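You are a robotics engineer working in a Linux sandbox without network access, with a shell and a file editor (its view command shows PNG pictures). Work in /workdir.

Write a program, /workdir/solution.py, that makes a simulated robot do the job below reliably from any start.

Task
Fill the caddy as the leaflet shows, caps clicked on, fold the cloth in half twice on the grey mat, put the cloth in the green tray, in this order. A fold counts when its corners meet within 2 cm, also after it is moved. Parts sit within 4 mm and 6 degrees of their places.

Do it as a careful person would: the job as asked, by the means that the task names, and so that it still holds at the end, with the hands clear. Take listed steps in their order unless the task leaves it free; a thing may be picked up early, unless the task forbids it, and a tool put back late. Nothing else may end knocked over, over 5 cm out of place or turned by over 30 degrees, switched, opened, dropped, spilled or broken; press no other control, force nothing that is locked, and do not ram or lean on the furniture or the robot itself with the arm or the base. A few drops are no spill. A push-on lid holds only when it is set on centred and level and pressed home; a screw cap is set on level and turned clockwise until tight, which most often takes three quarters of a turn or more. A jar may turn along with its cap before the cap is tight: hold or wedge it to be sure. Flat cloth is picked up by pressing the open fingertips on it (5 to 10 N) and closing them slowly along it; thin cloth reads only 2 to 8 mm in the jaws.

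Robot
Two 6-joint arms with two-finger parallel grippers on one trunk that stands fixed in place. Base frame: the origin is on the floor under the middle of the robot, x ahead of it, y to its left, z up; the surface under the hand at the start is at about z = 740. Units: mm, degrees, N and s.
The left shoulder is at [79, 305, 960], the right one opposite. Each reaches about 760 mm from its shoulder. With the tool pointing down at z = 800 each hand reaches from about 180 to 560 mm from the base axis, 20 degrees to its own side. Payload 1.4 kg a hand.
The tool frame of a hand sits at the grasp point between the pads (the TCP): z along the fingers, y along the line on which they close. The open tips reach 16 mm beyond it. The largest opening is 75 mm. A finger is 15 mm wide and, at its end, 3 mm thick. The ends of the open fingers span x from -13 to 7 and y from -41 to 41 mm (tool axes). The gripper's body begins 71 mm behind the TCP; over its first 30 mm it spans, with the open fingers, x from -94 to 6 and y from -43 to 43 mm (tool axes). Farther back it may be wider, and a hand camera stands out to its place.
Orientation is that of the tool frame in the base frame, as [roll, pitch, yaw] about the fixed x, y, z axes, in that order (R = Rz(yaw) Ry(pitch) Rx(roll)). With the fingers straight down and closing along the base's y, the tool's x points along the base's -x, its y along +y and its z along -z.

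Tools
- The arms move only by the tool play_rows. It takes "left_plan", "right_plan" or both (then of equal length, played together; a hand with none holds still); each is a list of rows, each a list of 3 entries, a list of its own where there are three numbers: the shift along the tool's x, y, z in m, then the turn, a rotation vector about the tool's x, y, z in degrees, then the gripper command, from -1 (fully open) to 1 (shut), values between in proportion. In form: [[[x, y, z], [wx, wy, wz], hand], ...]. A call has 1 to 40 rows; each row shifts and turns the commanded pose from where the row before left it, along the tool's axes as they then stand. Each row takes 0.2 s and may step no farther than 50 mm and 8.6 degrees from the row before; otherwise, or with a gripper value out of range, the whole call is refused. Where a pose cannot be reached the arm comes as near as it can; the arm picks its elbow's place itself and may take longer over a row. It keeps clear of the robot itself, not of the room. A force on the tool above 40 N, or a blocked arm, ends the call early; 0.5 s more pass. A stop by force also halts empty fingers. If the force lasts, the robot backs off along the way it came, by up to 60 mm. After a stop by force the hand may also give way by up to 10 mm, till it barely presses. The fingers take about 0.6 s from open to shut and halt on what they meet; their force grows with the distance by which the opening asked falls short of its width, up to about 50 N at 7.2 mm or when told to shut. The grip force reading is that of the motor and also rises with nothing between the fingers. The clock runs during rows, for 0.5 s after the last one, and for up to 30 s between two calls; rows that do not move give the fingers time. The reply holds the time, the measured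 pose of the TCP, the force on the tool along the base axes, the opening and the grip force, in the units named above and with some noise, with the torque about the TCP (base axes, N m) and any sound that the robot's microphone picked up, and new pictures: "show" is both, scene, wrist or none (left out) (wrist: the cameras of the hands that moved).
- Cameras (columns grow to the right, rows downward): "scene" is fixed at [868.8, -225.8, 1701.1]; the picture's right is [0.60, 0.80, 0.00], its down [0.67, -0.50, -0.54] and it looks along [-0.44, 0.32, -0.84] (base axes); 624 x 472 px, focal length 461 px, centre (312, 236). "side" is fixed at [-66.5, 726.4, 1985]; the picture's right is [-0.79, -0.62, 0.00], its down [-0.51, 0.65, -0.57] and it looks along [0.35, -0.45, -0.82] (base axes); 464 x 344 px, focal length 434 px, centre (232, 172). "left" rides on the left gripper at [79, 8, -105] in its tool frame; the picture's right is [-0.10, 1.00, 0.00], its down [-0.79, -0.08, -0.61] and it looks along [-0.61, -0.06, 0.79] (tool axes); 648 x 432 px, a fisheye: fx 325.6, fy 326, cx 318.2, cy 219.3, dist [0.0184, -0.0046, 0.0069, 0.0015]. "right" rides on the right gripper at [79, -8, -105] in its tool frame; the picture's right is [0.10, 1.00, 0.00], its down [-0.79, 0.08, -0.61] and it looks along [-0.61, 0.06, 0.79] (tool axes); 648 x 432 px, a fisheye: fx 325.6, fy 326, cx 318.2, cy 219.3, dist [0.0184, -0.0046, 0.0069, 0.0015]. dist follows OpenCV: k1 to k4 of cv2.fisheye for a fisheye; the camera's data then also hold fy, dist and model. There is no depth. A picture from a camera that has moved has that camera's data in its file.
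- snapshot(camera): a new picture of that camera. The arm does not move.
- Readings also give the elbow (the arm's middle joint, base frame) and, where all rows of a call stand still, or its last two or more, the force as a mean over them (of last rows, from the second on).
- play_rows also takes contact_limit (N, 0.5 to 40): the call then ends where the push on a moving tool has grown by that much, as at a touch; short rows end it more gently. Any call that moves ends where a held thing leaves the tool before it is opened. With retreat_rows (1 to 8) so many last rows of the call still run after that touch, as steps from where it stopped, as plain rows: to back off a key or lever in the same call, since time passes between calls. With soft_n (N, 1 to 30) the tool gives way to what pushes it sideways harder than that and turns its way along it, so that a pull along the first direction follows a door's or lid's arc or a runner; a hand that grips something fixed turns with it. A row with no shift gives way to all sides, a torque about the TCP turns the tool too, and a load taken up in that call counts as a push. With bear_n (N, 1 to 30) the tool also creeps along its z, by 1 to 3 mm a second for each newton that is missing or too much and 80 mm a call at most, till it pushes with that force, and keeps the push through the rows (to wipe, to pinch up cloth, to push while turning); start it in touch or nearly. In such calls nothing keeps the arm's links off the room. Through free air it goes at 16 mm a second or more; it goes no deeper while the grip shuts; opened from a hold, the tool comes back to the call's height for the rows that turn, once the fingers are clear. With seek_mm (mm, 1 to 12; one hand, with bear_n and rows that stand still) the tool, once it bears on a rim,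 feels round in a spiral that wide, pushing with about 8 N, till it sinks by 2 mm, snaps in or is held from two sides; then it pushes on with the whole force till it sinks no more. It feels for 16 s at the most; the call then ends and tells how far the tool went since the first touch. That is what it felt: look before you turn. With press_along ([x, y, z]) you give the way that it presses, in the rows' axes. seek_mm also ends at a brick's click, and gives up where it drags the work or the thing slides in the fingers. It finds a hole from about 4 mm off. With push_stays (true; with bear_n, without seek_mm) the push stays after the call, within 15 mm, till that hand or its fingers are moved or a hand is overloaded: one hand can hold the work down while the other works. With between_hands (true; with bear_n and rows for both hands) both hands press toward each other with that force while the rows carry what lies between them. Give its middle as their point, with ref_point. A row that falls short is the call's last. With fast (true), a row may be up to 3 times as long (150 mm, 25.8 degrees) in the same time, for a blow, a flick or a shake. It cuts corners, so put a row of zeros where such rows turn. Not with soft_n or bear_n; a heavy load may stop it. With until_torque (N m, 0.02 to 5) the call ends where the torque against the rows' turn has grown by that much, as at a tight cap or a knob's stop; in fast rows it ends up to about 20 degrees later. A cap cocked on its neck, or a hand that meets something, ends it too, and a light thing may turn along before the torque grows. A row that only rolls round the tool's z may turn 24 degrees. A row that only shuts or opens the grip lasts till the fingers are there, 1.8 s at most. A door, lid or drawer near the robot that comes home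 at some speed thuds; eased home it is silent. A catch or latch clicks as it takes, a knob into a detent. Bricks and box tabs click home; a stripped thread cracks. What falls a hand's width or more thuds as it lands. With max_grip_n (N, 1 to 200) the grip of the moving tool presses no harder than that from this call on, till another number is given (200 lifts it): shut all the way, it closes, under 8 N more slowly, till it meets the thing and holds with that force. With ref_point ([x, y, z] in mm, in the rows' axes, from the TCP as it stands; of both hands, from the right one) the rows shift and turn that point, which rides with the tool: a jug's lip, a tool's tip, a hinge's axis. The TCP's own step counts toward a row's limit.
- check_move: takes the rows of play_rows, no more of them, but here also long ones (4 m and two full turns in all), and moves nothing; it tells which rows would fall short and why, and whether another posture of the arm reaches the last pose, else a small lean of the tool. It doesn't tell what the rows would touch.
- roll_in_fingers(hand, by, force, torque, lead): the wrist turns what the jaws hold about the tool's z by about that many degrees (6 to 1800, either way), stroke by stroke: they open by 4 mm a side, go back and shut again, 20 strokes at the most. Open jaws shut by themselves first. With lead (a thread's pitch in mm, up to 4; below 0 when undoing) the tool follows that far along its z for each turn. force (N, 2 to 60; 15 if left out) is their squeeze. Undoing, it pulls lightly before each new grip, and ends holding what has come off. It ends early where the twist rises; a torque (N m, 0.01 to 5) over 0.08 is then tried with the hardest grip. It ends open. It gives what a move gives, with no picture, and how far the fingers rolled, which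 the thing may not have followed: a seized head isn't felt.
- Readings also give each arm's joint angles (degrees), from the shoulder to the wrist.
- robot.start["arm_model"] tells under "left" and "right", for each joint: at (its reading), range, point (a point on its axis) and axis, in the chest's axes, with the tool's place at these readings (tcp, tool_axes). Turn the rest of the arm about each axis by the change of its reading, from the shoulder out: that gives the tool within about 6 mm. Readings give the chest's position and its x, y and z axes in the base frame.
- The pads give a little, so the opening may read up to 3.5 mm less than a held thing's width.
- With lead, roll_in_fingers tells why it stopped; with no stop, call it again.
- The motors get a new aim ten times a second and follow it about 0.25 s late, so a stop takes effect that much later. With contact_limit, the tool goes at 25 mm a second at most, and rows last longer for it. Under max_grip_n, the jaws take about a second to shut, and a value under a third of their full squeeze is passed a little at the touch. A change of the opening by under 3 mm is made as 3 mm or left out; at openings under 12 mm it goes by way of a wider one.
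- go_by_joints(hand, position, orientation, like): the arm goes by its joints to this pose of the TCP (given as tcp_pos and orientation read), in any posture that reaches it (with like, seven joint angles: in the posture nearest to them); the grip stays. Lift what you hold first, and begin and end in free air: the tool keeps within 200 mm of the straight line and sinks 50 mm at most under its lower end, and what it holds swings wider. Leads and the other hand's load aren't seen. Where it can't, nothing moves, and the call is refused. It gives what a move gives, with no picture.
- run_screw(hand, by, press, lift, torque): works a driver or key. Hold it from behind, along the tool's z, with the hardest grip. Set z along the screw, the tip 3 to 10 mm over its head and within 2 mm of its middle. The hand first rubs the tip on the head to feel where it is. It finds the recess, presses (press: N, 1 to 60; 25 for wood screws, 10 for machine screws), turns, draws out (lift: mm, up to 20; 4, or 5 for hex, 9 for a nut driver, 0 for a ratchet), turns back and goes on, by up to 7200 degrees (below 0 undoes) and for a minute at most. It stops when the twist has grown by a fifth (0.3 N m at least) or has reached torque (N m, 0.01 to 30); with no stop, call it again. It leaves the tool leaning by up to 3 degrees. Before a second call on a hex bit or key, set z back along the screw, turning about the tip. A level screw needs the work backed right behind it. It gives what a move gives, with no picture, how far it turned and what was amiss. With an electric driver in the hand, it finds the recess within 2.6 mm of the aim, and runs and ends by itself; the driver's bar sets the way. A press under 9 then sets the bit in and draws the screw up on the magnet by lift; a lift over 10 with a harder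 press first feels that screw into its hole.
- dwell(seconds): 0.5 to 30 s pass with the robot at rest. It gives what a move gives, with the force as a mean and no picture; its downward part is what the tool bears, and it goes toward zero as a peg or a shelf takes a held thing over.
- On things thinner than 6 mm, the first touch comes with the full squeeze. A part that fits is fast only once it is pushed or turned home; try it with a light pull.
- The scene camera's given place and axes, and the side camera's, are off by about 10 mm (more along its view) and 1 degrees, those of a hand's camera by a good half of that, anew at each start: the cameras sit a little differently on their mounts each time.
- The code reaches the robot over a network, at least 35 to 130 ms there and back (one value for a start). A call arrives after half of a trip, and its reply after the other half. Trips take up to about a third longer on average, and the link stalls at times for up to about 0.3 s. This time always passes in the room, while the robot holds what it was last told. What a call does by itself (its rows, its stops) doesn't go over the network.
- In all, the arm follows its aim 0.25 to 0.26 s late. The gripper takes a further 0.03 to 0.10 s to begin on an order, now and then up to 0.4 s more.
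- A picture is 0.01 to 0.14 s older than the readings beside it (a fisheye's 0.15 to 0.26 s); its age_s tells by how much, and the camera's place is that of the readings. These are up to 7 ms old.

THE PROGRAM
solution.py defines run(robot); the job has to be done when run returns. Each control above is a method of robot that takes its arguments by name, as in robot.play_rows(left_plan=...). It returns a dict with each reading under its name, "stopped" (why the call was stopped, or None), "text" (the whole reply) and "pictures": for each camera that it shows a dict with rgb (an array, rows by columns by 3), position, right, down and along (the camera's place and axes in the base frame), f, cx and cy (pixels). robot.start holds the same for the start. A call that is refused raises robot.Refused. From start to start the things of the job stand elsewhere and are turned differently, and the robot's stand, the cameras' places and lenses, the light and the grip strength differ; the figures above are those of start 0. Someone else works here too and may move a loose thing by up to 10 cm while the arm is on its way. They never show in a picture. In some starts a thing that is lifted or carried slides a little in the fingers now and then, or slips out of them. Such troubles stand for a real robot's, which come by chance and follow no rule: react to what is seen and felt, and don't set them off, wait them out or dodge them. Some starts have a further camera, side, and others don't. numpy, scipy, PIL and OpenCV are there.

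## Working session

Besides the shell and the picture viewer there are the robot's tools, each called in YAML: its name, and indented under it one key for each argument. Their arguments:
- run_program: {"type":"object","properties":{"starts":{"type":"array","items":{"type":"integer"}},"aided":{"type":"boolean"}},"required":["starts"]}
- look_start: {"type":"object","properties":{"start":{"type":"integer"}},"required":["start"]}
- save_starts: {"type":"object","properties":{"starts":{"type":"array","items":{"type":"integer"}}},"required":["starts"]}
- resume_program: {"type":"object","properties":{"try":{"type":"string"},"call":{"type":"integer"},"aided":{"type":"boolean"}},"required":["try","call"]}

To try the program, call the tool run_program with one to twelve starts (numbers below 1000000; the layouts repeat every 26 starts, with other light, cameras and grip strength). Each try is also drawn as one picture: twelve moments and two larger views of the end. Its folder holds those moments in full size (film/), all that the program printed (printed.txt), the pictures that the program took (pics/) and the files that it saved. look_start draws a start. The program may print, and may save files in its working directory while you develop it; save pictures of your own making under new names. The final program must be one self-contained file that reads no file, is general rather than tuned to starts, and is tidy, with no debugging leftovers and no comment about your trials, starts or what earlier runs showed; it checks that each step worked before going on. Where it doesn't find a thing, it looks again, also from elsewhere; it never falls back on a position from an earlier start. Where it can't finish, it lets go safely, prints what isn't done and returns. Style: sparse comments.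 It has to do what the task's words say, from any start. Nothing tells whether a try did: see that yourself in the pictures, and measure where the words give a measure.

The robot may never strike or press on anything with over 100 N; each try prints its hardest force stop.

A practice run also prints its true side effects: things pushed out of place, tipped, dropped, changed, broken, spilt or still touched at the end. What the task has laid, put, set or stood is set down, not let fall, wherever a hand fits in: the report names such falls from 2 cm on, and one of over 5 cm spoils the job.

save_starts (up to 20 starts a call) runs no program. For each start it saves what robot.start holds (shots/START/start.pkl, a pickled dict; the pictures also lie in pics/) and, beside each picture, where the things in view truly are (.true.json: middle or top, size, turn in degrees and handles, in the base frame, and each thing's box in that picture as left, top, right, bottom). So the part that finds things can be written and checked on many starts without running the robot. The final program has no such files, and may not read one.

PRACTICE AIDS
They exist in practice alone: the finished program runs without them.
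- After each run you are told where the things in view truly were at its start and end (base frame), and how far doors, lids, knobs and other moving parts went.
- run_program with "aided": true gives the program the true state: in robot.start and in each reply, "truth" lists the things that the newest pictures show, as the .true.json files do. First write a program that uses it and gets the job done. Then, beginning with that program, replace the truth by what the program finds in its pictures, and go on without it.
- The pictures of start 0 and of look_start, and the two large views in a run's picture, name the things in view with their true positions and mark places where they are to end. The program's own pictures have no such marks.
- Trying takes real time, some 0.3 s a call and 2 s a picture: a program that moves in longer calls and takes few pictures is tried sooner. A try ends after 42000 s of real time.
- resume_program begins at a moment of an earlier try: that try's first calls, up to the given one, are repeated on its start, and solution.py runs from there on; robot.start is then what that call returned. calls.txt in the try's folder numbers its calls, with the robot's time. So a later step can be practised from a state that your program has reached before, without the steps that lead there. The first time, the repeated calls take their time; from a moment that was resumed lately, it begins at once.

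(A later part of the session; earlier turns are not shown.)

View /workdir/tmp/a.png

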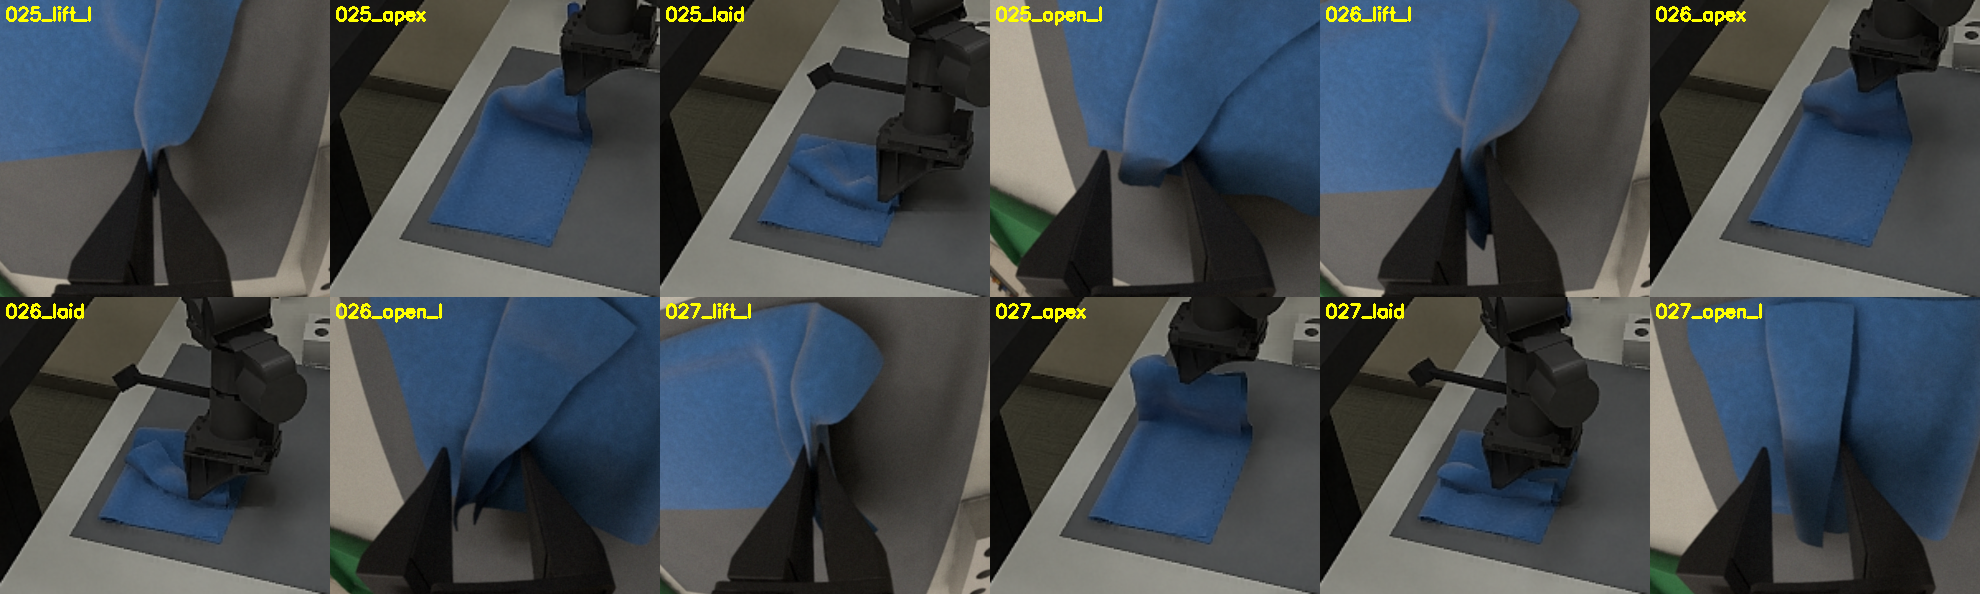

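```bash
cd /workdir && cat >> dev/cm.py <<'EOF'
    def reach(self, arm, spot, R, way, room=4):
        lean, pitch = np.mgrid[-30:66:3, -30:60:3].reshape(2, -1)
        Rs = turn(-lean[:, None] * np.cross(UP, way)) @ turn(pitch[:, None] * way) @ R
        tips = np.stack([.75 - 6.25 * np.clip(Rs[:, 2, 0] / .1, -1, 1), 0 * lean, 16 + 0 * lean], -1)
        T = Pose(spot - (Rs @ tips[..., None])[..., 0], Rs); q = arm.joints(T); ok = np.nonzero(slack(q) > room)[0]
        low = carry_balls(T[ok], hand_balls(arm.side, 40)); ok = ok[(low[..., 2] - low[..., 3]).min(-1) > min(spot[2] - 14, MAT + 12)]
        if not len(ok): raise Stuck('no reach')
        k = ok[np.argmin((lean ** 2 + .3 * pitch ** 2)[ok])]; self.tilt = lean[k], pitch[k]
        return T[k]
    def tip(self, a): T = a.tool(); return (T * Pose(fingertip(T.R))).p
    def release(self, arms, way, R, width=40, comb=45, rise=15, lead=1.):
        p = {a: self.tip(a) for a in arms}; t = np.arange(1, 6) / 5
        self.play({a: a.orders(a.joints(a.tool().toward(self.reach(a, p[a] + way * width / 2 * lead, R[a], way), t))) for a in arms}, 1 + t * (jaw(width) - 1))
        self.peek('open', arms)
        self.carry({a: self.reach(a, p[a] + way * (width / 2 * lead + comb) + rise * UP, R[a], way) for a in arms}, 10); self.tell('comb'); log('tilt', self.tilt)
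        self.carry({a: self.reach(a, self.tip(a) + 45 * UP, R[a], way) for a in arms})
EOF
cat > dev/cl8.py <<'EOF'
def run(robot):
    robot = Rec(robot); b = restore(Lab2, robot)
    try:
        P = {**dict(cv=14, h=55, short=0, up=14, comb=45, rise=8, width=40, pitch=0, endlean=0, high=0, drag=0), **variant(eval(open('/workdir/tmp/variants').read()))}; h = P['h']
        b.setup(); C = b.corners(); a = b.right; src, dst = [1, 2], [0, 3]
        A = level(C[src].mean(0)); B = level(C[dst].mean(0)); u = unit(B - A); v = -np.cross(UP, u)
        A = A + u * min((C[src] - A) @ u); R = aim(bearing(v), P['pitch'])
        b.scoop(a, A - v * P['cv'], u, R, h); T = a.tool(); p0 = b.tip(a)
        b.carry({a: T.shifted(35 * UP + 30 * u)}); b.peek('lift', [a]); b.rel('lift', u, {a: 1}); b.rel('lift', u, {a: 2})
        vias = None
        if P['drag']:
            b.carry({a: b.reach(a, B - v * P['cv'] - (170 + P['drag']) * u + 150 * UP, R, u)}); b.shot('drag'); C = b.corners(); B = level(C[dst].mean(0))
            vias = ((110, 125, 0), (55, 60, P['endlean'] / 2), (0, P['up'], P['endlean']))
        end = B - v * P['cv'] - (h + P['short']) * u; span = (end - p0) @ u
        for k, (back, up, lean) in enumerate(vias or ((span / 2, span / 2 - 8 + P['high'], 0), (span / 4, span / 4 + 8 + P['high'] / 2, P['endlean'] / 2), (0, P['up'], P['endlean']))):
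            b.carry({a: b.reach(a, end - back * u + up * UP, tipped(R, u, lean), u)})
            if k == 0 and not vias: b.shot('apex')
        b.shot('laid'); b.release([a], u, {a: tipped(R, u, lean)}, P['width'], P['comb'], P['rise']); b.peek('up', [a])
        b.park(a); b.shot('end'); checkpoint(b, 'fold2')
    except Exception: print(traceback.format_exc()[-300:])
EOF
cat > cm.sh <<'EOF'
#!/bin/bash
# cm.sh runs... : prints the logs and montages the lab pictures
for r in "$@"; do cat runs/${r}_*/out.txt | grep -v restored | sed 's/d03 d12 d01 d32//; s/np.int64//g; s/np.float64//g'; done
python3 - "$@" <<'PY'
import glob,cv2,sys
from mont import mont
ims=[];names=[];n=0
for r in sys.argv[1:]:
    F=sorted(glob.glob(f'runs/{r}_*/[sv]_*.png'),key=lambda f:f.split('/')[-1][2:]);n=max(n,len(F))
    for f in F:
        im=cv2.imread(f)
        ims.append(cv2.resize(im[120:330,130:365],(300,270)) if '/s_' in f else cv2.resize(im[0:400,100:544],(300,270)));names.append(r+f.split('/')[-1][5:-4])
mont(ims,min(n,7),'tmp/a.png',1,names)
PY
EOF
chmod +x cm.sh
echo "[dict(cv=14), dict(cv=70), dict(cv=14,drag=60)]" > tmp/variants
echo 0 > tmp/variant; python3 build.py cl cm cl8 && python3 mock.py 017_start3 110 200
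```

```text
en 0.99 d03 d12 d01 d32 [309. 308. 306. 289.]
end [[265, 101, 743], [323, -199, 743], [624, -136, 743], [570, 148, 743]] top 758.0 open 0.99 d03 d12 d01 d32 [309. 308. 306. 289.]
checkpoint 138 fold2
```

resume_program:
  try: "017_start3"
  call: 110
  aided: true

```text
start 3: the program ran to its end; ended at 254 s after 25 calls; force stops 0; side effects: none; picture: runs/028_start3/film.png
truly, at the start (base frame, mm): marker caddy middle [557.0, 248.0, 763.0], turned -171.0 degrees; black marker middle [373.0, 397.0, 755.0], turned -90.0 degrees; blue marker middle [373.0, 485.0, 755.0], turned -90.0 degrees; red marker middle [373.0, 355.0, 755.0], turned -90.0 degrees; green marker middle [373.0, 441.0, 755.0], turned -90.0 degrees; board eraser middle [669.0, 444.0, 755.0], turned 115.0 degrees; board spray bottle middle [512.0, 400.0, 798.0], turned -144.0 degrees; black marker cap middle [531.0, 483.0, 750.0], turned 92.0 degrees; blue marker cap middle [363.0, 272.0, 750.0], turned -70.0 degrees; red marker cap middle [464.0, 522.0, 750.0], turned -166.0 degrees; green marker cap middle [273.0, 469.0, 750.0], turned 80.0 degrees; cloth middle [473.0, -29.0, 744.0], its own corners [[293.0, 92.0, 743.0], [351.0, -208.0, 743.0], [652.0, -145.0, 743.0], [598.0, 139.0, 743.0]], 99% lying open; grey mat top [484.0, -5.0, 742.0], turned -90.0 degrees; tray top [680.0, -327.0, 744.0], turned -90.0 degrees
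truly, at the end (base frame, mm): marker caddy middle [557.0, 248.0, 763.0], turned -171.0 degrees; black marker middle [373.0, 397.0, 755.0], turned -90.0 degrees; blue marker middle [373.0, 485.0, 755.0], turned -90.0 degrees; red marker middle [373.0, 355.0, 755.0], turned -90.0 degrees; green marker middle [373.0, 441.0, 755.0], turned -90.0 degrees; board eraser middle [669.0, 444.0, 755.0], turned 115.0 degrees; board spray bottle middle [512.0, 400.0, 798.0], turned -144.0 degrees; black marker cap middle [531.0, 483.0, 750.0], turned 92.0 degrees; blue marker cap middle [363.0, 272.0, 750.0], turned -70.0 degrees; red marker cap middle [464.0, 522.0, 750.0], turned -166.0 degrees; green marker cap middle [273.0, 469.0, 750.0], turned 80.0 degrees; cloth middle [397.0, 56.0, 750.0], its own corners [[457.0, 142.0, 745.0], [454.0, 125.0, 763.0], [465.0, 111.0, 755.0], [461.0, 148.0, 743.0]], 27% lying open; grey mat top [484.0, -5.0, 742.0], turned -90.0 degrees; tray top [680.0, -327.0, 744.0], turned -90.0 degrees
```

resume_program:
  try: "017_start3"
  call: 110
  aided: true

```text
start 3: the program ran to its end; ended at 252 s after 24 calls; force stops 0; side effects: none; picture: runs/029_start3/film.png
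truly, at the start (base frame, mm): marker caddy middle [557.0, 248.0, 763.0], turned -171.0 degrees; black marker middle [373.0, 397.0, 755.0], turned -90.0 degrees; blue marker middle [373.0, 485.0, 755.0], turned -90.0 degrees; red marker middle [373.0, 355.0, 755.0], turned -90.0 degrees; green marker middle [373.0, 441.0, 755.0], turned -90.0 degrees; board eraser middle [669.0, 444.0, 755.0], turned 115.0 degrees; board spray bottle middle [512.0, 400.0, 798.0], turned -144.0 degrees; black marker cap middle [531.0, 483.0, 750.0], turned 92.0 degrees; blue marker cap middle [363.0, 272.0, 750.0], turned -70.0 degrees; red marker cap middle [464.0, 522.0, 750.0], turned -166.0 degrees; green marker cap middle [273.0, 469.0, 750.0], turned 80.0 degrees; cloth middle [473.0, -29.0, 744.0], its own corners [[293.0, 92.0, 743.0], [351.0, -208.0, 743.0], [652.0, -145.0, 743.0], [598.0, 139.0, 743.0]], 99% lying open; grey mat top [484.0, -5.0, 742.0], turned -90.0 degrees; tray top [680.0, -327.0, 744.0], turned -90.0 degrees
truly, at the end (base frame, mm): marker caddy middle [557.0, 248.0, 763.0], turned -171.0 degrees; black marker middle [373.0, 397.0, 755.0], turned -90.0 degrees; blue marker middle [373.0, 485.0, 755.0], turned -90.0 degrees; red marker middle [373.0, 355.0, 755.0], turned -90.0 degrees; green marker middle [373.0, 441.0, 755.0], turned -90.0 degrees; board eraser middle [669.0, 444.0, 755.0], turned 115.0 degrees; board spray bottle middle [512.0, 400.0, 798.0], turned -144.0 degrees; black marker cap middle [531.0, 483.0, 750.0], turned 92.0 degrees; blue marker cap middle [363.0, 272.0, 750.0], turned -70.0 degrees; red marker cap middle [464.0, 522.0, 750.0], turned -166.0 degrees; green marker cap middle [273.0, 469.0, 750.0], turned 80.0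 degrees; cloth middle [389.0, 67.0, 748.0], its own corners [[454.0, 141.0, 745.0], [455.0, 138.0, 756.0], [455.0, 103.0, 748.0], [461.0, 148.0, 743.0]], 27% lying open; grey mat top [484.0, -5.0, 742.0], turned -90.0 degrees; tray top [680.0, -327.0, 744.0], turned -90.0 degrees
```

resume_program:
  try: "017_start3"
  call: 110
  aided: true

```text
start 3: the program ran to its end; ended at 256 s after 26 calls; force stops 0; side effects: none; picture: runs/030_start3/film.png
truly, at the start (base frame, mm): marker caddy middle [557.0, 248.0, 763.0], turned -171.0 degrees; black marker middle [373.0, 397.0, 755.0], turned -90.0 degrees; blue marker middle [373.0, 485.0, 755.0], turned -90.0 degrees; red marker middle [373.0, 355.0, 755.0], turned -90.0 degrees; green marker middle [373.0, 441.0, 755.0], turned -90.0 degrees; board eraser middle [669.0, 444.0, 755.0], turned 115.0 degrees; board spray bottle middle [512.0, 400.0, 798.0], turned -144.0 degrees; black marker cap middle [531.0, 483.0, 750.0], turned 92.0 degrees; blue marker cap middle [363.0, 272.0, 750.0], turned -70.0 degrees; red marker cap middle [464.0, 522.0, 750.0], turned -166.0 degrees; green marker cap middle [273.0, 469.0, 750.0], turned 80.0 degrees; cloth middle [473.0, -29.0, 744.0], its own corners [[293.0, 92.0, 743.0], [351.0, -208.0, 743.0], [652.0, -145.0, 743.0], [598.0, 139.0, 743.0]], 99% lying open; grey mat top [484.0, -5.0, 742.0], turned -90.0 degrees; tray top [680.0, -327.0, 744.0], turned -90.0 degrees
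truly, at the end (base frame, mm): marker caddy middle [557.0, 248.0, 763.0], turned -171.0 degrees; black marker middle [373.0, 397.0, 755.0], turned -90.0 degrees; blue marker middle [373.0, 485.0, 755.0], turned -90.0 degrees; red marker middle [373.0, 355.0, 755.0], turned -90.0 degrees; green marker middle [373.0, 441.0, 755.0], turned -90.0 degrees; board eraser middle [669.0, 444.0, 755.0], turned 115.0 degrees; board spray bottle middle [512.0, 400.0, 798.0], turned -144.0 degrees; black marker cap middle [531.0, 483.0, 750.0], turned 92.0 degrees; blue marker cap middle [363.0, 272.0, 750.0], turned -70.0 degrees; red marker cap middle [464.0, 522.0, 750.0], turned -166.0 degrees; green marker cap middle [273.0, 469.0, 750.0], turned 80.0 degrees; cloth middle [411.0, 24.0, 750.0], its own corners [[472.0, 99.0, 744.0], [459.0, 96.0, 767.0], [482.0, 90.0, 751.0], [467.0, 118.0, 743.0]], 28% lying open; grey mat top [484.0, -5.0, 742.0], turned -90.0 degrees; tray top [680.0, -327.0, 744.0], turned -90.0 degrees
```

```bash
cd /workdir && ./cm.sh 028 029 030
```

```text
VARIANT 0 {'cv': 14}
   right ['-14/740.6 53/744.4', '7/740.7 52/743.1', '30/741.5 50/742.9', '41/742.6 48/742.9'] opening 2.8
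lift [[430, 147, 745], [430, -78, 789], [431, -78, 788], [433, 157, 743]] top 798.0 open 0.46  [ 11.   1. 229. 239.]
   lift right corner-tip [  0.9 -11.5   9.3] 2.5
   lift right corner-tip [  0.9 -12.5   8.3] 2.5
apex [[430, 147, 745], [428, -6, 845], [429, -6, 844], [433, 157, 743]] top 854.0 open 0.35  [ 11.   1. 183. 192.]
laid [[429, 151, 745], [435, 97, 777], [437, 97, 776], [433, 157, 743]] top 790.0 open 0.27  [ 7.  2. 63. 69.]
open [[429, 151, 745], [430, 128, 764], [437, 120, 755], [433, 157, 743]] top 790.0 open 0.27  [ 7. 14. 30. 39.]
comb [[429, 151, 745], [415, 139, 764], [437, 121, 755], [433, 157, 743]] top 790.0 open 0.27  [ 7. 30. 26. 38.]
tilt ((9), (-24))
up [[429, 151, 745], [426, 134, 763], [437, 120, 755], [433, 157, 743]] top 790.0 open 0.27  [ 7. 20. 25. 39.]
end [[429, 151, 745], [426, 134, 763], [437, 120, 755], [433, 157, 743]] top 790.0 open 0.27  [ 7. 20. 25. 39.]
checkpoint 135 fold2
VARIANT 1 {'cv': 70}
   right ['-15/740.9 52/744.2', '3/741.4 48/743.3', '24/741.6 47/742.8', '38/742.5 43/742.6'] opening 3.9
lift [[425, 149, 745], [417, -104, 797], [419, -92, 795], [433, 157, 743]] top 799.0 open 0.44  [ 11.  12. 258. 255.]
   lift right corner-tip [-19.2 -54.6  19.8] 3.9
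   lift right corner-tip [ -7.2 -56.9  17.8] 3.9
apex [[425, 149, 745], [416, -30, 862], [425, -3, 844], [433, 157, 743]] top 864.0 open 0.32  [ 11.  34. 214. 189.]
laid [[426, 150, 745], [413, 78, 788], [424, 101, 767], [433, 157, 743]] top 788.0 open 0.27  [10. 33. 85. 62.]
open [[426, 150, 745], [426, 147, 757], [427, 112, 748], [433, 157, 743]] top 774.0 open 0.27  [10. 36. 12. 46.]
comb [[426, 150, 745], [427, 147, 756], [427, 112, 748], [433, 157, 743]] top 774.0 open 0.27  [10. 36. 11. 46.]
tilt ((6), (-15))
up [[426, 150, 745], [427, 147, 756], [427, 112, 748], [433, 157, 743]] top 774.0 open 0.27  [10. 36. 11. 46.]
end [[426, 150, 745], [427, 147, 756], [427, 112, 748], [433, 157, 743]] top 774.0 open 0.27  [10. 36. 11. 46.]
checkpoint 134 fold2
VARIANT 2 {'cv': 14, 'drag': 60}
   right ['-14/740.6 53/743.8', '8/740.6 52/742.9', '36/741.3 56/742.9', '46/742.2 50/742.5'] opening 4.2
lift [[431, 147, 745], [424, -78, 788], [439, -77, 778], [433, 157, 743]] top 807.0 open 0.45  [ 10.  18. 229. 237.]
   lift right corner-tip [-0.6 -3.8  9.3] 4.2
   lift right corner-tip [  0.  -18.8  -0.7] 4.2
drag [[444, 108, 744], [423, -76, 902], [439, -76, 893], [439, 127, 743]] top 922.0 open 0.36  [ 20.  18. 243. 252.]
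laid [[444, 108, 744], [436, 59, 767], [452, 59, 759], [439, 127, 743]] top 786.0 open 0.28  [20. 18. 55. 71.]
open [[444, 108, 744], [443, 88, 756], [457, 68, 763], [439, 127, 743]] top 785.0 open 0.28  [20. 25. 23. 65.]
comb [[444, 108, 744], [423, 109, 764], [454, 99, 751], [439, 127, 743]] top 783.0 open 0.28  [20. 35. 29. 33.]
tilt ((6), (-18))
up [[444, 108, 744], [431, 105, 767], [454, 99, 751], [439, 127, 743]] top 783.0 open 0.28  [20. 29. 27. 33.]
end [[444, 108, 744], [431, 105, 767], [454, 99, 751], [439, 127, 743]] top 783.0 open 0.28  [20. 29. 27. 33.]
checkpoint 136 fold2
```

View /workdir/tmp/a.png

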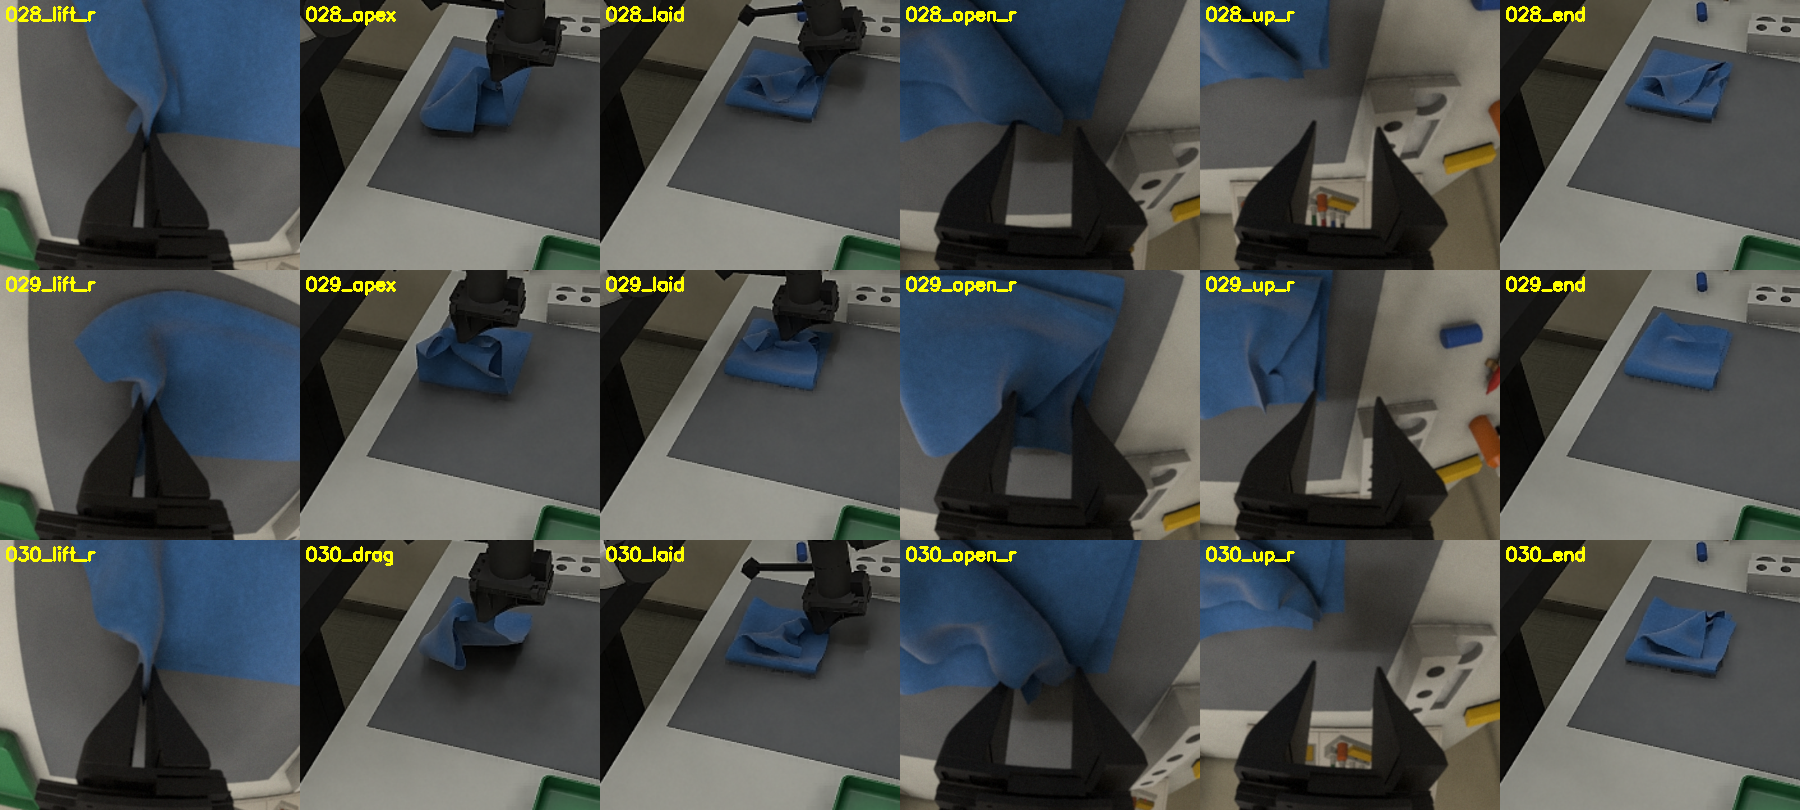

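```bash
cd /workdir
cat > dev/cl9.py <<'EOF'
def run(robot):
    robot = Rec(robot); b = restore(Lab2, robot)
    try:
        P = {**dict(cv=14, h=55, comb=40, rise=8, width=40, pitch=0, cross=0), **variant(eval(open('/workdir/tmp/variants').read()))}; h = P['h']
        b.setup(); C = b.corners(); a = b.left if P['cross'] else b.right; src, dst = [1, 2], [0, 3]
        A = level(C[src].mean(0)); B = level(C[dst].mean(0)); u = unit(B - A); v = -np.cross(UP, u)
        A = A + u * min((C[src] - A) @ u); R = aim(bearing(v), P['pitch'])
        b.scoop(a, A - v * P['cv'], u, R, h); end = B - v * P['cv'] - h * u
        for k, (du, dv, up, yaw, lean) in enumerate(P['path']):
            R = tipped(aim(bearing(v) + yaw, P['pitch']), heading(bearing(u) + yaw), lean)
            b.carry({a: b.reach(a, end + du * u + dv * v + up * UP, R, u)})
            if k in P['shots']: b.shot('k%d' % k)
        b.release([a], u, {a: R}, P['width'], P['comb'], P['rise']); b.peek('up', [a])
        b.park(a); b.shot('end'); checkpoint(b, 'fold2')
    except Exception: print(traceback.format_exc()[-300:])
EOF
cat > tmp/variants <<'EOF'
[dict(path=[(-180,-15,25,15,0),(-125,-75,50,50,0),(-95,-90,50,60,0),(-45,-60,45,35,0),(-10,-20,30,10,0),(5,0,16,0,0)],shots=(1,2,3,5)),
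 dict(path=[(-180,0,20,0,0),(-140,0,30,0,0),(-90,0,35,0,0),(-45,0,30,0,0),(5,0,16,0,0)],shots=(1,2,3,4)),
 dict(cross=1,pitch=20,path=[(-180,0,25,0,-10),(-140,0,55,0,-35),(-90,0,70,0,-55),(-45,0,50,0,-55),(5,0,18,0,-55)],shots=(1,2,3,4))]
EOF
echo 0 > tmp/variant; python3 build.py cl cm cl9 && python3 mock.py 017_start3 110 60; echo 2 > tmp/variant;  python3 mock.py 017_start3 110 60; echo 0 > tmp/variant
```

```text
 d03 d12 d01 d32 [309. 308. 306. 289.]
checkpoint 141 fold2

n scoop
    self.glide(arm, touching(spot + 11 * UP, R)); self.settle(arm, spot + 9 * UP, tip, 1.2)
    ~~~~~~~~~~^^^^^^^^^^^^^^^^^^^^^^^^^^^^^^^^^^
  File "/workdir/solution.py", line 958, in glide
    raise Stuck('a straight move is out of reach')
<run_path>.Stuck: a straight move is out of reach

0, 50, 0, -55), (5, 0, 18, 0, -55)], 'shots': (1, 2, 3, 4)}
```

```bash
cd /workdir && sed -i 's/cross=1,pitch=20/cross=1,pitch=32/' tmp/variants && python3 - <<'EOF'
from off import *
b=bench('017_start3','fold1')
for p in (20,26,32,38):
    print(p,[slack(b.left.joints(Pose([420,-128,z],aim(0,p)))) for z in (758,803)])
EOF
```

```text
20 [array(-99.), array(-99.)]
26 [array(-99.), array(-99.)]
32 [array(4.78), array(-99.)]
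38 [array(22.63), array(18.98)]
```

resume_program:
  try: "017_start3"
  call: 110
  aided: true

```text
start 3: the program ran to its end; ended at 257 s after 28 calls; force stops 0; side effects: none; picture: runs/031_start3/film.png
truly, at the start (base frame, mm): marker caddy middle [557.0, 248.0, 763.0], turned -171.0 degrees; black marker middle [373.0, 397.0, 755.0], turned -90.0 degrees; blue marker middle [373.0, 485.0, 755.0], turned -90.0 degrees; red marker middle [373.0, 355.0, 755.0], turned -90.0 degrees; green marker middle [373.0, 441.0, 755.0], turned -90.0 degrees; board eraser middle [669.0, 444.0, 755.0], turned 115.0 degrees; board spray bottle middle [512.0, 400.0, 798.0], turned -144.0 degrees; black marker cap middle [531.0, 483.0, 750.0], turned 92.0 degrees; blue marker cap middle [363.0, 272.0, 750.0], turned -70.0 degrees; red marker cap middle [464.0, 522.0, 750.0], turned -166.0 degrees; green marker cap middle [273.0, 469.0, 750.0], turned 80.0 degrees; cloth middle [473.0, -29.0, 744.0], its own corners [[293.0, 92.0, 743.0], [351.0, -208.0, 743.0], [652.0, -145.0, 743.0], [598.0, 139.0, 743.0]], 99% lying open; grey mat top [484.0, -5.0, 742.0], turned -90.0 degrees; tray top [680.0, -327.0, 744.0], turned -90.0 degrees
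truly, at the end (base frame, mm): marker caddy middle [557.0, 248.0, 763.0], turned -171.0 degrees; black marker middle [373.0, 397.0, 755.0], turned -90.0 degrees; blue marker middle [373.0, 485.0, 755.0], turned -90.0 degrees; red marker middle [373.0, 355.0, 755.0], turned -90.0 degrees; green marker middle [373.0, 441.0, 755.0], turned -90.0 degrees; board eraser middle [669.0, 444.0, 755.0], turned 115.0 degrees; board spray bottle middle [512.0, 400.0, 798.0], turned -144.0 degrees; black marker cap middle [531.0, 483.0, 750.0], turned 92.0 degrees; blue marker cap middle [363.0, 272.0, 750.0], turned -70.0 degrees; red marker cap middle [464.0, 522.0, 750.0], turned -166.0 degrees; green marker cap middle [273.0, 469.0, 750.0], turned 80.0 degrees; cloth middle [389.0, 66.0, 747.0], its own corners [[460.0, 139.0, 745.0], [449.0, 143.0, 758.0], [464.0, 109.0, 761.0], [461.0, 148.0, 743.0]], 27% lying open; grey mat top [484.0, -5.0, 742.0], turned -90.0 degrees; tray top [680.0, -327.0, 744.0], turned -90.0 degrees
```

resume_program:
  try: "017_start3"
  call: 110
  aided: true

```text
start 3: the program ran to its end; ended at 253 s after 28 calls; force stops 0; side effects: none; picture: runs/032_start3/film.png
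truly, at the start (base frame, mm): marker caddy middle [557.0, 248.0, 763.0], turned -171.0 degrees; black marker middle [373.0, 397.0, 755.0], turned -90.0 degrees; blue marker middle [373.0, 485.0, 755.0], turned -90.0 degrees; red marker middle [373.0, 355.0, 755.0], turned -90.0 degrees; green marker middle [373.0, 441.0, 755.0], turned -90.0 degrees; board eraser middle [669.0, 444.0, 755.0], turned 115.0 degrees; board spray bottle middle [512.0, 400.0, 798.0], turned -144.0 degrees; black marker cap middle [531.0, 483.0, 750.0], turned 92.0 degrees; blue marker cap middle [363.0, 272.0, 750.0], turned -70.0 degrees; red marker cap middle [464.0, 522.0, 750.0], turned -166.0 degrees; green marker cap middle [273.0, 469.0, 750.0], turned 80.0 degrees; cloth middle [473.0, -29.0, 744.0], its own corners [[293.0, 92.0, 743.0], [351.0, -208.0, 743.0], [652.0, -145.0, 743.0], [598.0, 139.0, 743.0]], 99% lying open; grey mat top [484.0, -5.0, 742.0], turned -90.0 degrees; tray top [680.0, -327.0, 744.0], turned -90.0 degrees
truly, at the end (base frame, mm): marker caddy middle [557.0, 248.0, 763.0], turned -171.0 degrees; black marker middle [373.0, 397.0, 755.0], turned -90.0 degrees; blue marker middle [373.0, 485.0, 755.0], turned -90.0 degrees; red marker middle [373.0, 355.0, 755.0], turned -90.0 degrees; green marker middle [373.0, 441.0, 755.0], turned -90.0 degrees; board eraser middle [669.0, 444.0, 755.0], turned 115.0 degrees; board spray bottle middle [512.0, 400.0, 798.0], turned -144.0 degrees; black marker cap middle [531.0, 483.0, 750.0], turned 92.0 degrees; blue marker cap middle [363.0, 272.0, 750.0], turned -70.0 degrees; red marker cap middle [464.0, 522.0, 750.0], turned -166.0 degrees; green marker cap middle [273.0, 469.0, 750.0], turned 80.0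 degrees; cloth middle [398.0, 58.0, 749.0], its own corners [[456.0, 146.0, 745.0], [451.0, 133.0, 762.0], [461.0, 117.0, 753.0], [461.0, 148.0, 743.0]], 27% lying open; grey mat top [484.0, -5.0, 742.0], turned -90.0 degrees; tray top [680.0, -327.0, 744.0], turned -90.0 degrees
```

resume_program:
  try: "017_start3"
  call: 110
  aided: true

```text
start 3: the program ran to its end; ended at 217 s after 2 calls; force stops 0; side effects: none; picture: runs/033_start3/film.png
truly, at the start (base frame, mm): marker caddy middle [557.0, 248.0, 763.0], turned -171.0 degrees; black marker middle [373.0, 397.0, 755.0], turned -90.0 degrees; blue marker middle [373.0, 485.0, 755.0], turned -90.0 degrees; red marker middle [373.0, 355.0, 755.0], turned -90.0 degrees; green marker middle [373.0, 441.0, 755.0], turned -90.0 degrees; board eraser middle [669.0, 444.0, 755.0], turned 115.0 degrees; board spray bottle middle [512.0, 400.0, 798.0], turned -144.0 degrees; black marker cap middle [531.0, 483.0, 750.0], turned 92.0 degrees; blue marker cap middle [363.0, 272.0, 750.0], turned -70.0 degrees; red marker cap middle [464.0, 522.0, 750.0], turned -166.0 degrees; green marker cap middle [273.0, 469.0, 750.0], turned 80.0 degrees; cloth middle [473.0, -29.0, 744.0], its own corners [[293.0, 92.0, 743.0], [351.0, -208.0, 743.0], [652.0, -145.0, 743.0], [598.0, 139.0, 743.0]], 99% lying open; grey mat top [484.0, -5.0, 742.0], turned -90.0 degrees; tray top [680.0, -327.0, 744.0], turned -90.0 degrees
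truly, at the end (base frame, mm): marker caddy middle [557.0, 248.0, 763.0], turned -171.0 degrees; black marker middle [373.0, 397.0, 755.0], turned -90.0 degrees; blue marker middle [373.0, 485.0, 755.0], turned -90.0 degrees; red marker middle [373.0, 355.0, 755.0], turned -90.0 degrees; green marker middle [373.0, 441.0, 755.0], turned -90.0 degrees; board eraser middle [669.0, 444.0, 755.0], turned 115.0 degrees; board spray bottle middle [512.0, 400.0, 798.0], turned -144.0 degrees; black marker cap middle [531.0, 483.0, 750.0], turned 92.0 degrees; blue marker cap middle [363.0, 272.0, 750.0], turned -70.0 degrees; red marker cap middle [464.0, 522.0, 750.0], turned -166.0 degrees; green marker cap middle [273.0, 469.0, 750.0], turned 80.0 degrees; cloth middle [389.0, -9.0, 744.0], its own corners [[452.0, 142.0, 745.0], [461.0, -156.0, 747.0], [467.0, -160.0, 743.0], [461.0, 148.0, 743.0]], 52% lying open; grey mat top [484.0, -5.0, 742.0], turned -90.0 degrees; tray top [680.0, -327.0, 744.0], turned -90.0 degrees
e 1254, in scoop
    self.glide(arm, touching(spot + 11 * UP, R)); self.settle(arm, spot + 9 * UP, tip, 1.2)
    ~~~~~~~~~~^^^^^^^^^^^^^^^^^^^^^^^^^^^^^^^^^^
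  File "solution.py", line 958, in glide
    raise Stuck('a straight move is out of reach')
<run_path>.Stuck: a straight move is out of reach
```

```bash
cd /workdir && ./cm.sh 031 032 033
```

```text
VARIANT 0 {'path': [(-180, -15, 25, 15, 0), (-125, -75, 50, 50, 0), (-95, -90, 50, 60, 0), (-45, -60, 45, 35, 0), (-10, -20, 30, 10, 0), (5, 0, 16, 0, 0)], 'shots': (1, 2, 3, 5)}
   right ['-14/740.6 53/744.4', '7/740.7 52/743.1', '30/741.5 50/742.9', '42/742.4 48/742.7'] opening 2.8
k1 [[430, 147, 745], [350, -19, 801], [351, -18, 799], [433, 156, 743]] top 809.0 open 0.38  [ 10.   2. 193. 200.]
k2 [[430, 147, 745], [335, 13, 803], [336, 15, 802], [433, 156, 743]] top 811.0 open 0.36  [ 10.   2. 174. 181.]
k3 [[430, 147, 745], [366, 60, 798], [368, 62, 797], [433, 157, 743]] top 807.0 open 0.32  [ 11.   3. 120. 127.]
k5 [[431, 149, 745], [429, 99, 775], [431, 99, 774], [433, 157, 743]] top 780.0 open 0.27  [ 8.  2. 58. 66.]
open [[431, 149, 745], [428, 118, 768], [437, 103, 764], [433, 157, 743]] top 782.0 open 0.27  [ 8. 18. 39. 58.]
comb [[432, 148, 745], [421, 152, 758], [436, 118, 760], [433, 157, 743]] top 765.0 open 0.27  [ 9. 37. 17. 43.]
tilt ((6), (-24))
up [[432, 148, 745], [421, 152, 758], [436, 118, 761], [433, 157, 743]] top 765.0 open 0.27  [ 9. 37. 17. 43.]
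end [[432, 148, 745], [421, 152, 758], [436, 118, 761], [433, 157, 743]] top 765.0 open 0.27  [ 9. 37. 17. 43.]
checkpoint 138 fold2
VARIANT 1 {'path': [(-180, 0, 20, 0, 0), (-140, 0, 30, 0, 0), (-90, 0, 35, 0, 0), (-45, 0, 30, 0, 0), (5, 0, 16, 0, 0)], 'shots': (1, 2, 3, 4)}
   right ['-15/740.6 52/743.9', '6/740.6 50/742.9', '29/741.2 50/742.6', '41/742.4 46/742.7'] opening 3.6
k1 [[432, 146, 745], [428, -40, 775], [436, -41, 777], [433, 157, 743]] top 792.0 open 0.42  [ 11.   8. 188. 201.]
k2 [[432, 146, 745], [426, 10, 780], [434, 9, 783], [433, 157, 743]] top 797.0 open 0.38  [ 11.   9. 141. 153.]
k3 [[431, 149, 745], [432, 53, 775], [439, 52, 778], [433, 157, 743]] top 790.0 open 0.32  [  8.   8. 101. 111.]
k4 [[428, 155, 745], [431, 105, 767], [437, 103, 771], [433, 157, 743]] top 782.0 open 0.28  [ 6.  7. 55. 61.]
open [[428, 155, 745], [428, 135, 759], [433, 122, 759], [433, 157, 743]] top 780.0 open 0.27  [ 6. 14. 24. 38.]
comb [[428, 155, 745], [410, 144, 761], [433, 126, 752], [433, 157, 743]] top 780.0 open 0.27  [ 6. 31. 26. 32.]
tilt ((9), (-24))
up [[428, 155, 745], [423, 142, 762], [433, 126, 753], [433, 157, 743]] top 780.0 open 0.27  [ 6. 21. 22. 33.]
end [[428, 155, 745], [423, 142, 762], [433, 126, 753], [433, 157, 743]] top 780.0 open 0.27  [ 6. 21. 22. 33.]
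checkpoint 138 fold2
VARIANT 2 {'cross': 1, 'pitch': 32, 'path': [(-180, 0, 25, 0, -10), (-140, 0, 55, 0, -35), (-90, 0, 70, 0, -55), (-45, 0, 50, 0, -55), (5, 0, 18, 0, -55)], 'shots': (1, 2, 3, 4)}
```

View /workdir/tmp/a.png

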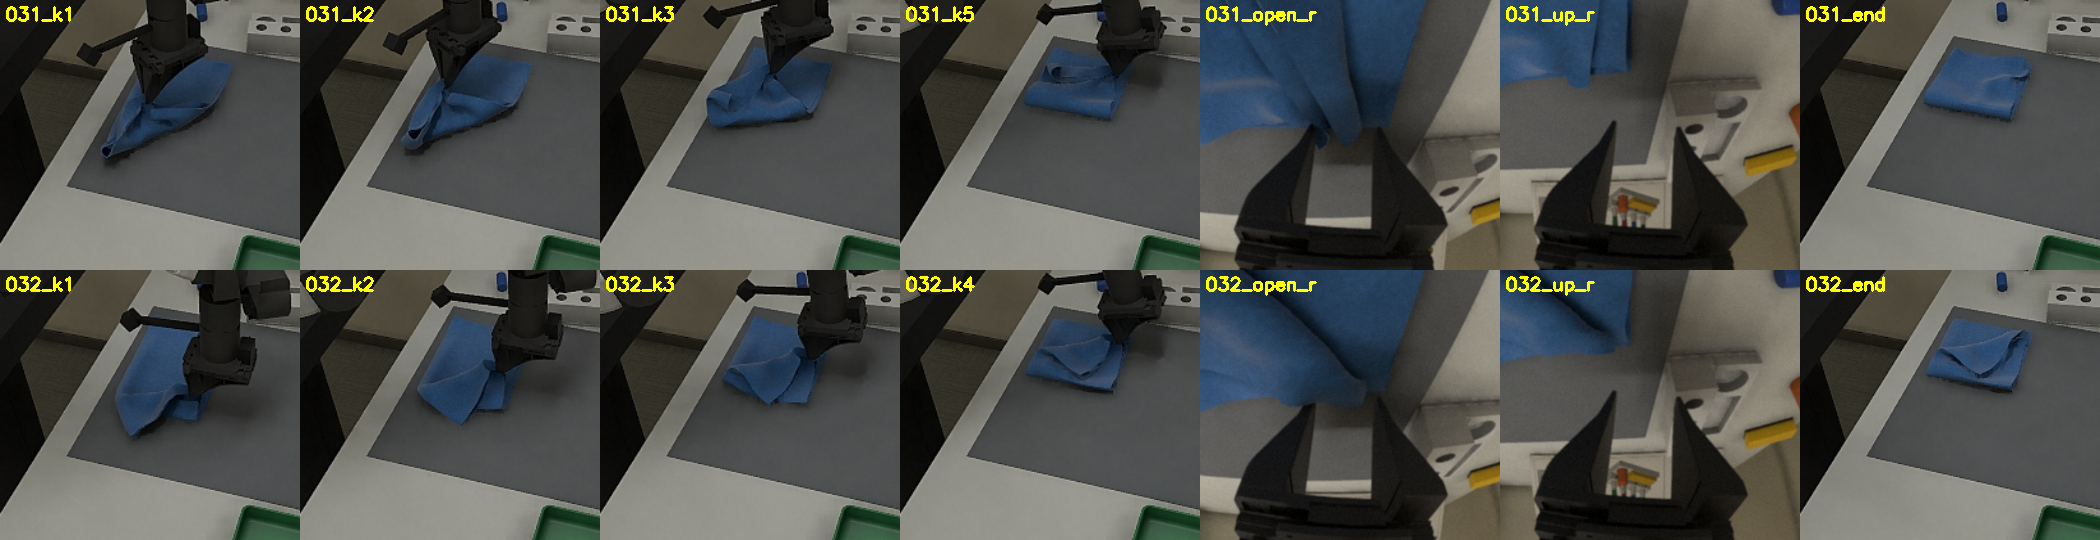

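```bash
cd /workdir
cat > tmp/variants <<'EOF'
[dict(path=[(-180,-15,25,15,0),(-125,-75,50,50,0),(-95,-90,50,60,0),(-45,-60,45,35,0),(-10,-20,30,10,0),(5,0,12,0,0)],shots=(3,5),rise=0,comb=60),
 dict(h=42,path=[(-195,-15,25,15,0),(-140,-80,50,50,0),(-110,-100,50,60,0),(-50,-70,45,35,0),(-10,-20,30,10,0),(5,0,12,0,0)],shots=(3,5),rise=0,comb=50),
 dict(path=[(-180,-15,25,15,0),(-125,-75,50,50,0),(-95,-90,50,60,0),(-45,-60,45,35,0),(-10,-20,40,10,0),(10,0,36,0,0)],shots=(3,5),rise=-24,comb=25,width=60)]
EOF
sed -i "s/if k in P\['shots'\]: b.shot('k%d' % k)/if k in P['shots']: b.shot('k%d' % k); log('tip', b.tip(a))/" dev/cl9.py
python3 - <<'EOF'
import re
s=open('/workdir/dev/cl.py').read()
s=s.replace("log(tag, C.round().astype(int).tolist(), 'top', t.get('top_z'), 'open', t.get('lies_open'), 'd03 d12 d01 d32', np.round([norm(C[i] - C[j]) for i, j in ((0, 3), (1, 2), (0, 1), (3, 2))]))",
"log(tag, ' '.join('%.0f,%.0f,%.0f' % (*c[:2], c[2] - MAT) for c in C), 'top %.0f' % (t.get('top_z') - MAT), t.get('lies_open'), 'd', ' '.join('%.0f' % norm(C[i] - C[j]) for i, j in ((0, 3), (1, 2), (0, 1), (3, 2))))")
s=s.replace("log('VARIANT', k, V[k % len(V)])","log('VARIANT', k)")
open('/workdir/dev/cl.py','w').write(s)
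EOF
echo 0 > tmp/variant; python3 build.py cl cm cl9 && python3 mock.py 017_start3 110 60
```

```text
70,148,1 top 16 0.99 d 309 308 306 289
checkpoint 139 fold2
```

resume_program:
  try: "017_start3"
  call: 110
  aided: true

```text
start 3: the program ran to its end; ended at 257 s after 25 calls; force stops 0; side effects: none; picture: runs/034_start3/film.png
truly, at the start (base frame, mm): marker caddy middle [557.0, 248.0, 763.0], turned -171.0 degrees; black marker middle [373.0, 397.0, 755.0], turned -90.0 degrees; blue marker middle [373.0, 485.0, 755.0], turned -90.0 degrees; red marker middle [373.0, 355.0, 755.0], turned -90.0 degrees; green marker middle [373.0, 441.0, 755.0], turned -90.0 degrees; board eraser middle [669.0, 444.0, 755.0], turned 115.0 degrees; board spray bottle middle [512.0, 400.0, 798.0], turned -144.0 degrees; black marker cap middle [531.0, 483.0, 750.0], turned 92.0 degrees; blue marker cap middle [363.0, 272.0, 750.0], turned -70.0 degrees; red marker cap middle [464.0, 522.0, 750.0], turned -166.0 degrees; green marker cap middle [273.0, 469.0, 750.0], turned 80.0 degrees; cloth middle [473.0, -29.0, 744.0], its own corners [[293.0, 92.0, 743.0], [351.0, -208.0, 743.0], [652.0, -145.0, 743.0], [598.0, 139.0, 743.0]], 99% lying open; grey mat top [484.0, -5.0, 742.0], turned -90.0 degrees; tray top [680.0, -327.0, 744.0], turned -90.0 degrees
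truly, at the end (base frame, mm): marker caddy middle [557.0, 248.0, 763.0], turned -171.0 degrees; black marker middle [373.0, 397.0, 755.0], turned -90.0 degrees; blue marker middle [373.0, 485.0, 755.0], turned -90.0 degrees; red marker middle [373.0, 355.0, 755.0], turned -90.0 degrees; green marker middle [373.0, 441.0, 755.0], turned -90.0 degrees; board eraser middle [669.0, 444.0, 755.0], turned 115.0 degrees; board spray bottle middle [512.0, 400.0, 798.0], turned -144.0 degrees; black marker cap middle [531.0, 483.0, 750.0], turned 92.0 degrees; blue marker cap middle [363.0, 272.0, 750.0], turned -70.0 degrees; red marker cap middle [464.0, 522.0, 750.0], turned -166.0 degrees; green marker cap middle [273.0, 469.0, 750.0], turned 80.0 degrees; cloth middle [389.0, 66.0, 747.0], its own corners [[461.0, 142.0, 745.0], [446.0, 146.0, 749.0], [461.0, 113.0, 753.0], [461.0, 148.0, 743.0]], 27% lying open; grey mat top [484.0, -5.0, 742.0], turned -90.0 degrees; tray top [680.0, -327.0, 744.0], turned -90.0 degrees
```

resume_program:
  try: "017_start3"
  call: 110
  aided: true

```text
start 3: the program ran to its end; ended at 256 s after 25 calls; force stops 0; side effects: none; picture: runs/035_start3/film.png
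truly, at the start (base frame, mm): marker caddy middle [557.0, 248.0, 763.0], turned -171.0 degrees; black marker middle [373.0, 397.0, 755.0], turned -90.0 degrees; blue marker middle [373.0, 485.0, 755.0], turned -90.0 degrees; red marker middle [373.0, 355.0, 755.0], turned -90.0 degrees; green marker middle [373.0, 441.0, 755.0], turned -90.0 degrees; board eraser middle [669.0, 444.0, 755.0], turned 115.0 degrees; board spray bottle middle [512.0, 400.0, 798.0], turned -144.0 degrees; black marker cap middle [531.0, 483.0, 750.0], turned 92.0 degrees; blue marker cap middle [363.0, 272.0, 750.0], turned -70.0 degrees; red marker cap middle [464.0, 522.0, 750.0], turned -166.0 degrees; green marker cap middle [273.0, 469.0, 750.0], turned 80.0 degrees; cloth middle [473.0, -29.0, 744.0], its own corners [[293.0, 92.0, 743.0], [351.0, -208.0, 743.0], [652.0, -145.0, 743.0], [598.0, 139.0, 743.0]], 99% lying open; grey mat top [484.0, -5.0, 742.0], turned -90.0 degrees; tray top [680.0, -327.0, 744.0], turned -90.0 degrees
truly, at the end (base frame, mm): marker caddy middle [557.0, 248.0, 763.0], turned -171.0 degrees; black marker middle [373.0, 397.0, 755.0], turned -90.0 degrees; blue marker middle [373.0, 485.0, 755.0], turned -90.0 degrees; red marker middle [373.0, 355.0, 755.0], turned -90.0 degrees; green marker middle [373.0, 441.0, 755.0], turned -90.0 degrees; board eraser middle [669.0, 444.0, 755.0], turned 115.0 degrees; board spray bottle middle [512.0, 400.0, 798.0], turned -144.0 degrees; black marker cap middle [531.0, 483.0, 750.0], turned 92.0 degrees; blue marker cap middle [363.0, 272.0, 750.0], turned -70.0 degrees; red marker cap middle [464.0, 522.0, 750.0], turned -166.0 degrees; green marker cap middle [273.0, 469.0, 750.0], turned 80.0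 degrees; cloth middle [388.0, 72.0, 747.0], its own corners [[463.0, 132.0, 745.0], [440.0, 166.0, 743.0], [456.0, 143.0, 745.0], [464.0, 139.0, 743.0]], 28% lying open; grey mat top [484.0, -5.0, 742.0], turned -90.0 degrees; tray top [680.0, -327.0, 744.0], turned -90.0 degrees
```

resume_program:
  try: "017_start3"
  call: 110
  aided: true

```text
start 3: the program ran to its end; ended at 256 s after 26 calls; force stops 0; side effects: none; picture: runs/036_start3/film.png
truly, at the start (base frame, mm): marker caddy middle [557.0, 248.0, 763.0], turned -171.0 degrees; black marker middle [373.0, 397.0, 755.0], turned -90.0 degrees; blue marker middle [373.0, 485.0, 755.0], turned -90.0 degrees; red marker middle [373.0, 355.0, 755.0], turned -90.0 degrees; green marker middle [373.0, 441.0, 755.0], turned -90.0 degrees; board eraser middle [669.0, 444.0, 755.0], turned 115.0 degrees; board spray bottle middle [512.0, 400.0, 798.0], turned -144.0 degrees; black marker cap middle [531.0, 483.0, 750.0], turned 92.0 degrees; blue marker cap middle [363.0, 272.0, 750.0], turned -70.0 degrees; red marker cap middle [464.0, 522.0, 750.0], turned -166.0 degrees; green marker cap middle [273.0, 469.0, 750.0], turned 80.0 degrees; cloth middle [473.0, -29.0, 744.0], its own corners [[293.0, 92.0, 743.0], [351.0, -208.0, 743.0], [652.0, -145.0, 743.0], [598.0, 139.0, 743.0]], 99% lying open; grey mat top [484.0, -5.0, 742.0], turned -90.0 degrees; tray top [680.0, -327.0, 744.0], turned -90.0 degrees
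truly, at the end (base frame, mm): marker caddy middle [557.0, 248.0, 763.0], turned -171.0 degrees; black marker middle [373.0, 397.0, 755.0], turned -90.0 degrees; blue marker middle [373.0, 485.0, 755.0], turned -90.0 degrees; red marker middle [373.0, 355.0, 755.0], turned -90.0 degrees; green marker middle [373.0, 441.0, 755.0], turned -90.0 degrees; board eraser middle [669.0, 444.0, 755.0], turned 115.0 degrees; board spray bottle middle [512.0, 400.0, 798.0], turned -144.0 degrees; black marker cap middle [531.0, 483.0, 750.0], turned 92.0 degrees; blue marker cap middle [363.0, 272.0, 750.0], turned -70.0 degrees; red marker cap middle [464.0, 522.0, 750.0], turned -166.0 degrees; green marker cap middle [273.0, 469.0, 750.0], turned 80.0 degrees; cloth middle [394.0, 75.0, 747.0], its own corners [[459.0, 142.0, 745.0], [438.0, 161.0, 756.0], [483.0, 121.0, 749.0], [461.0, 148.0, 743.0]], 30% lying open; grey mat top [484.0, -5.0, 742.0], turned -90.0 degrees; tray top [680.0, -327.0, 744.0], turned -90.0 degrees
```

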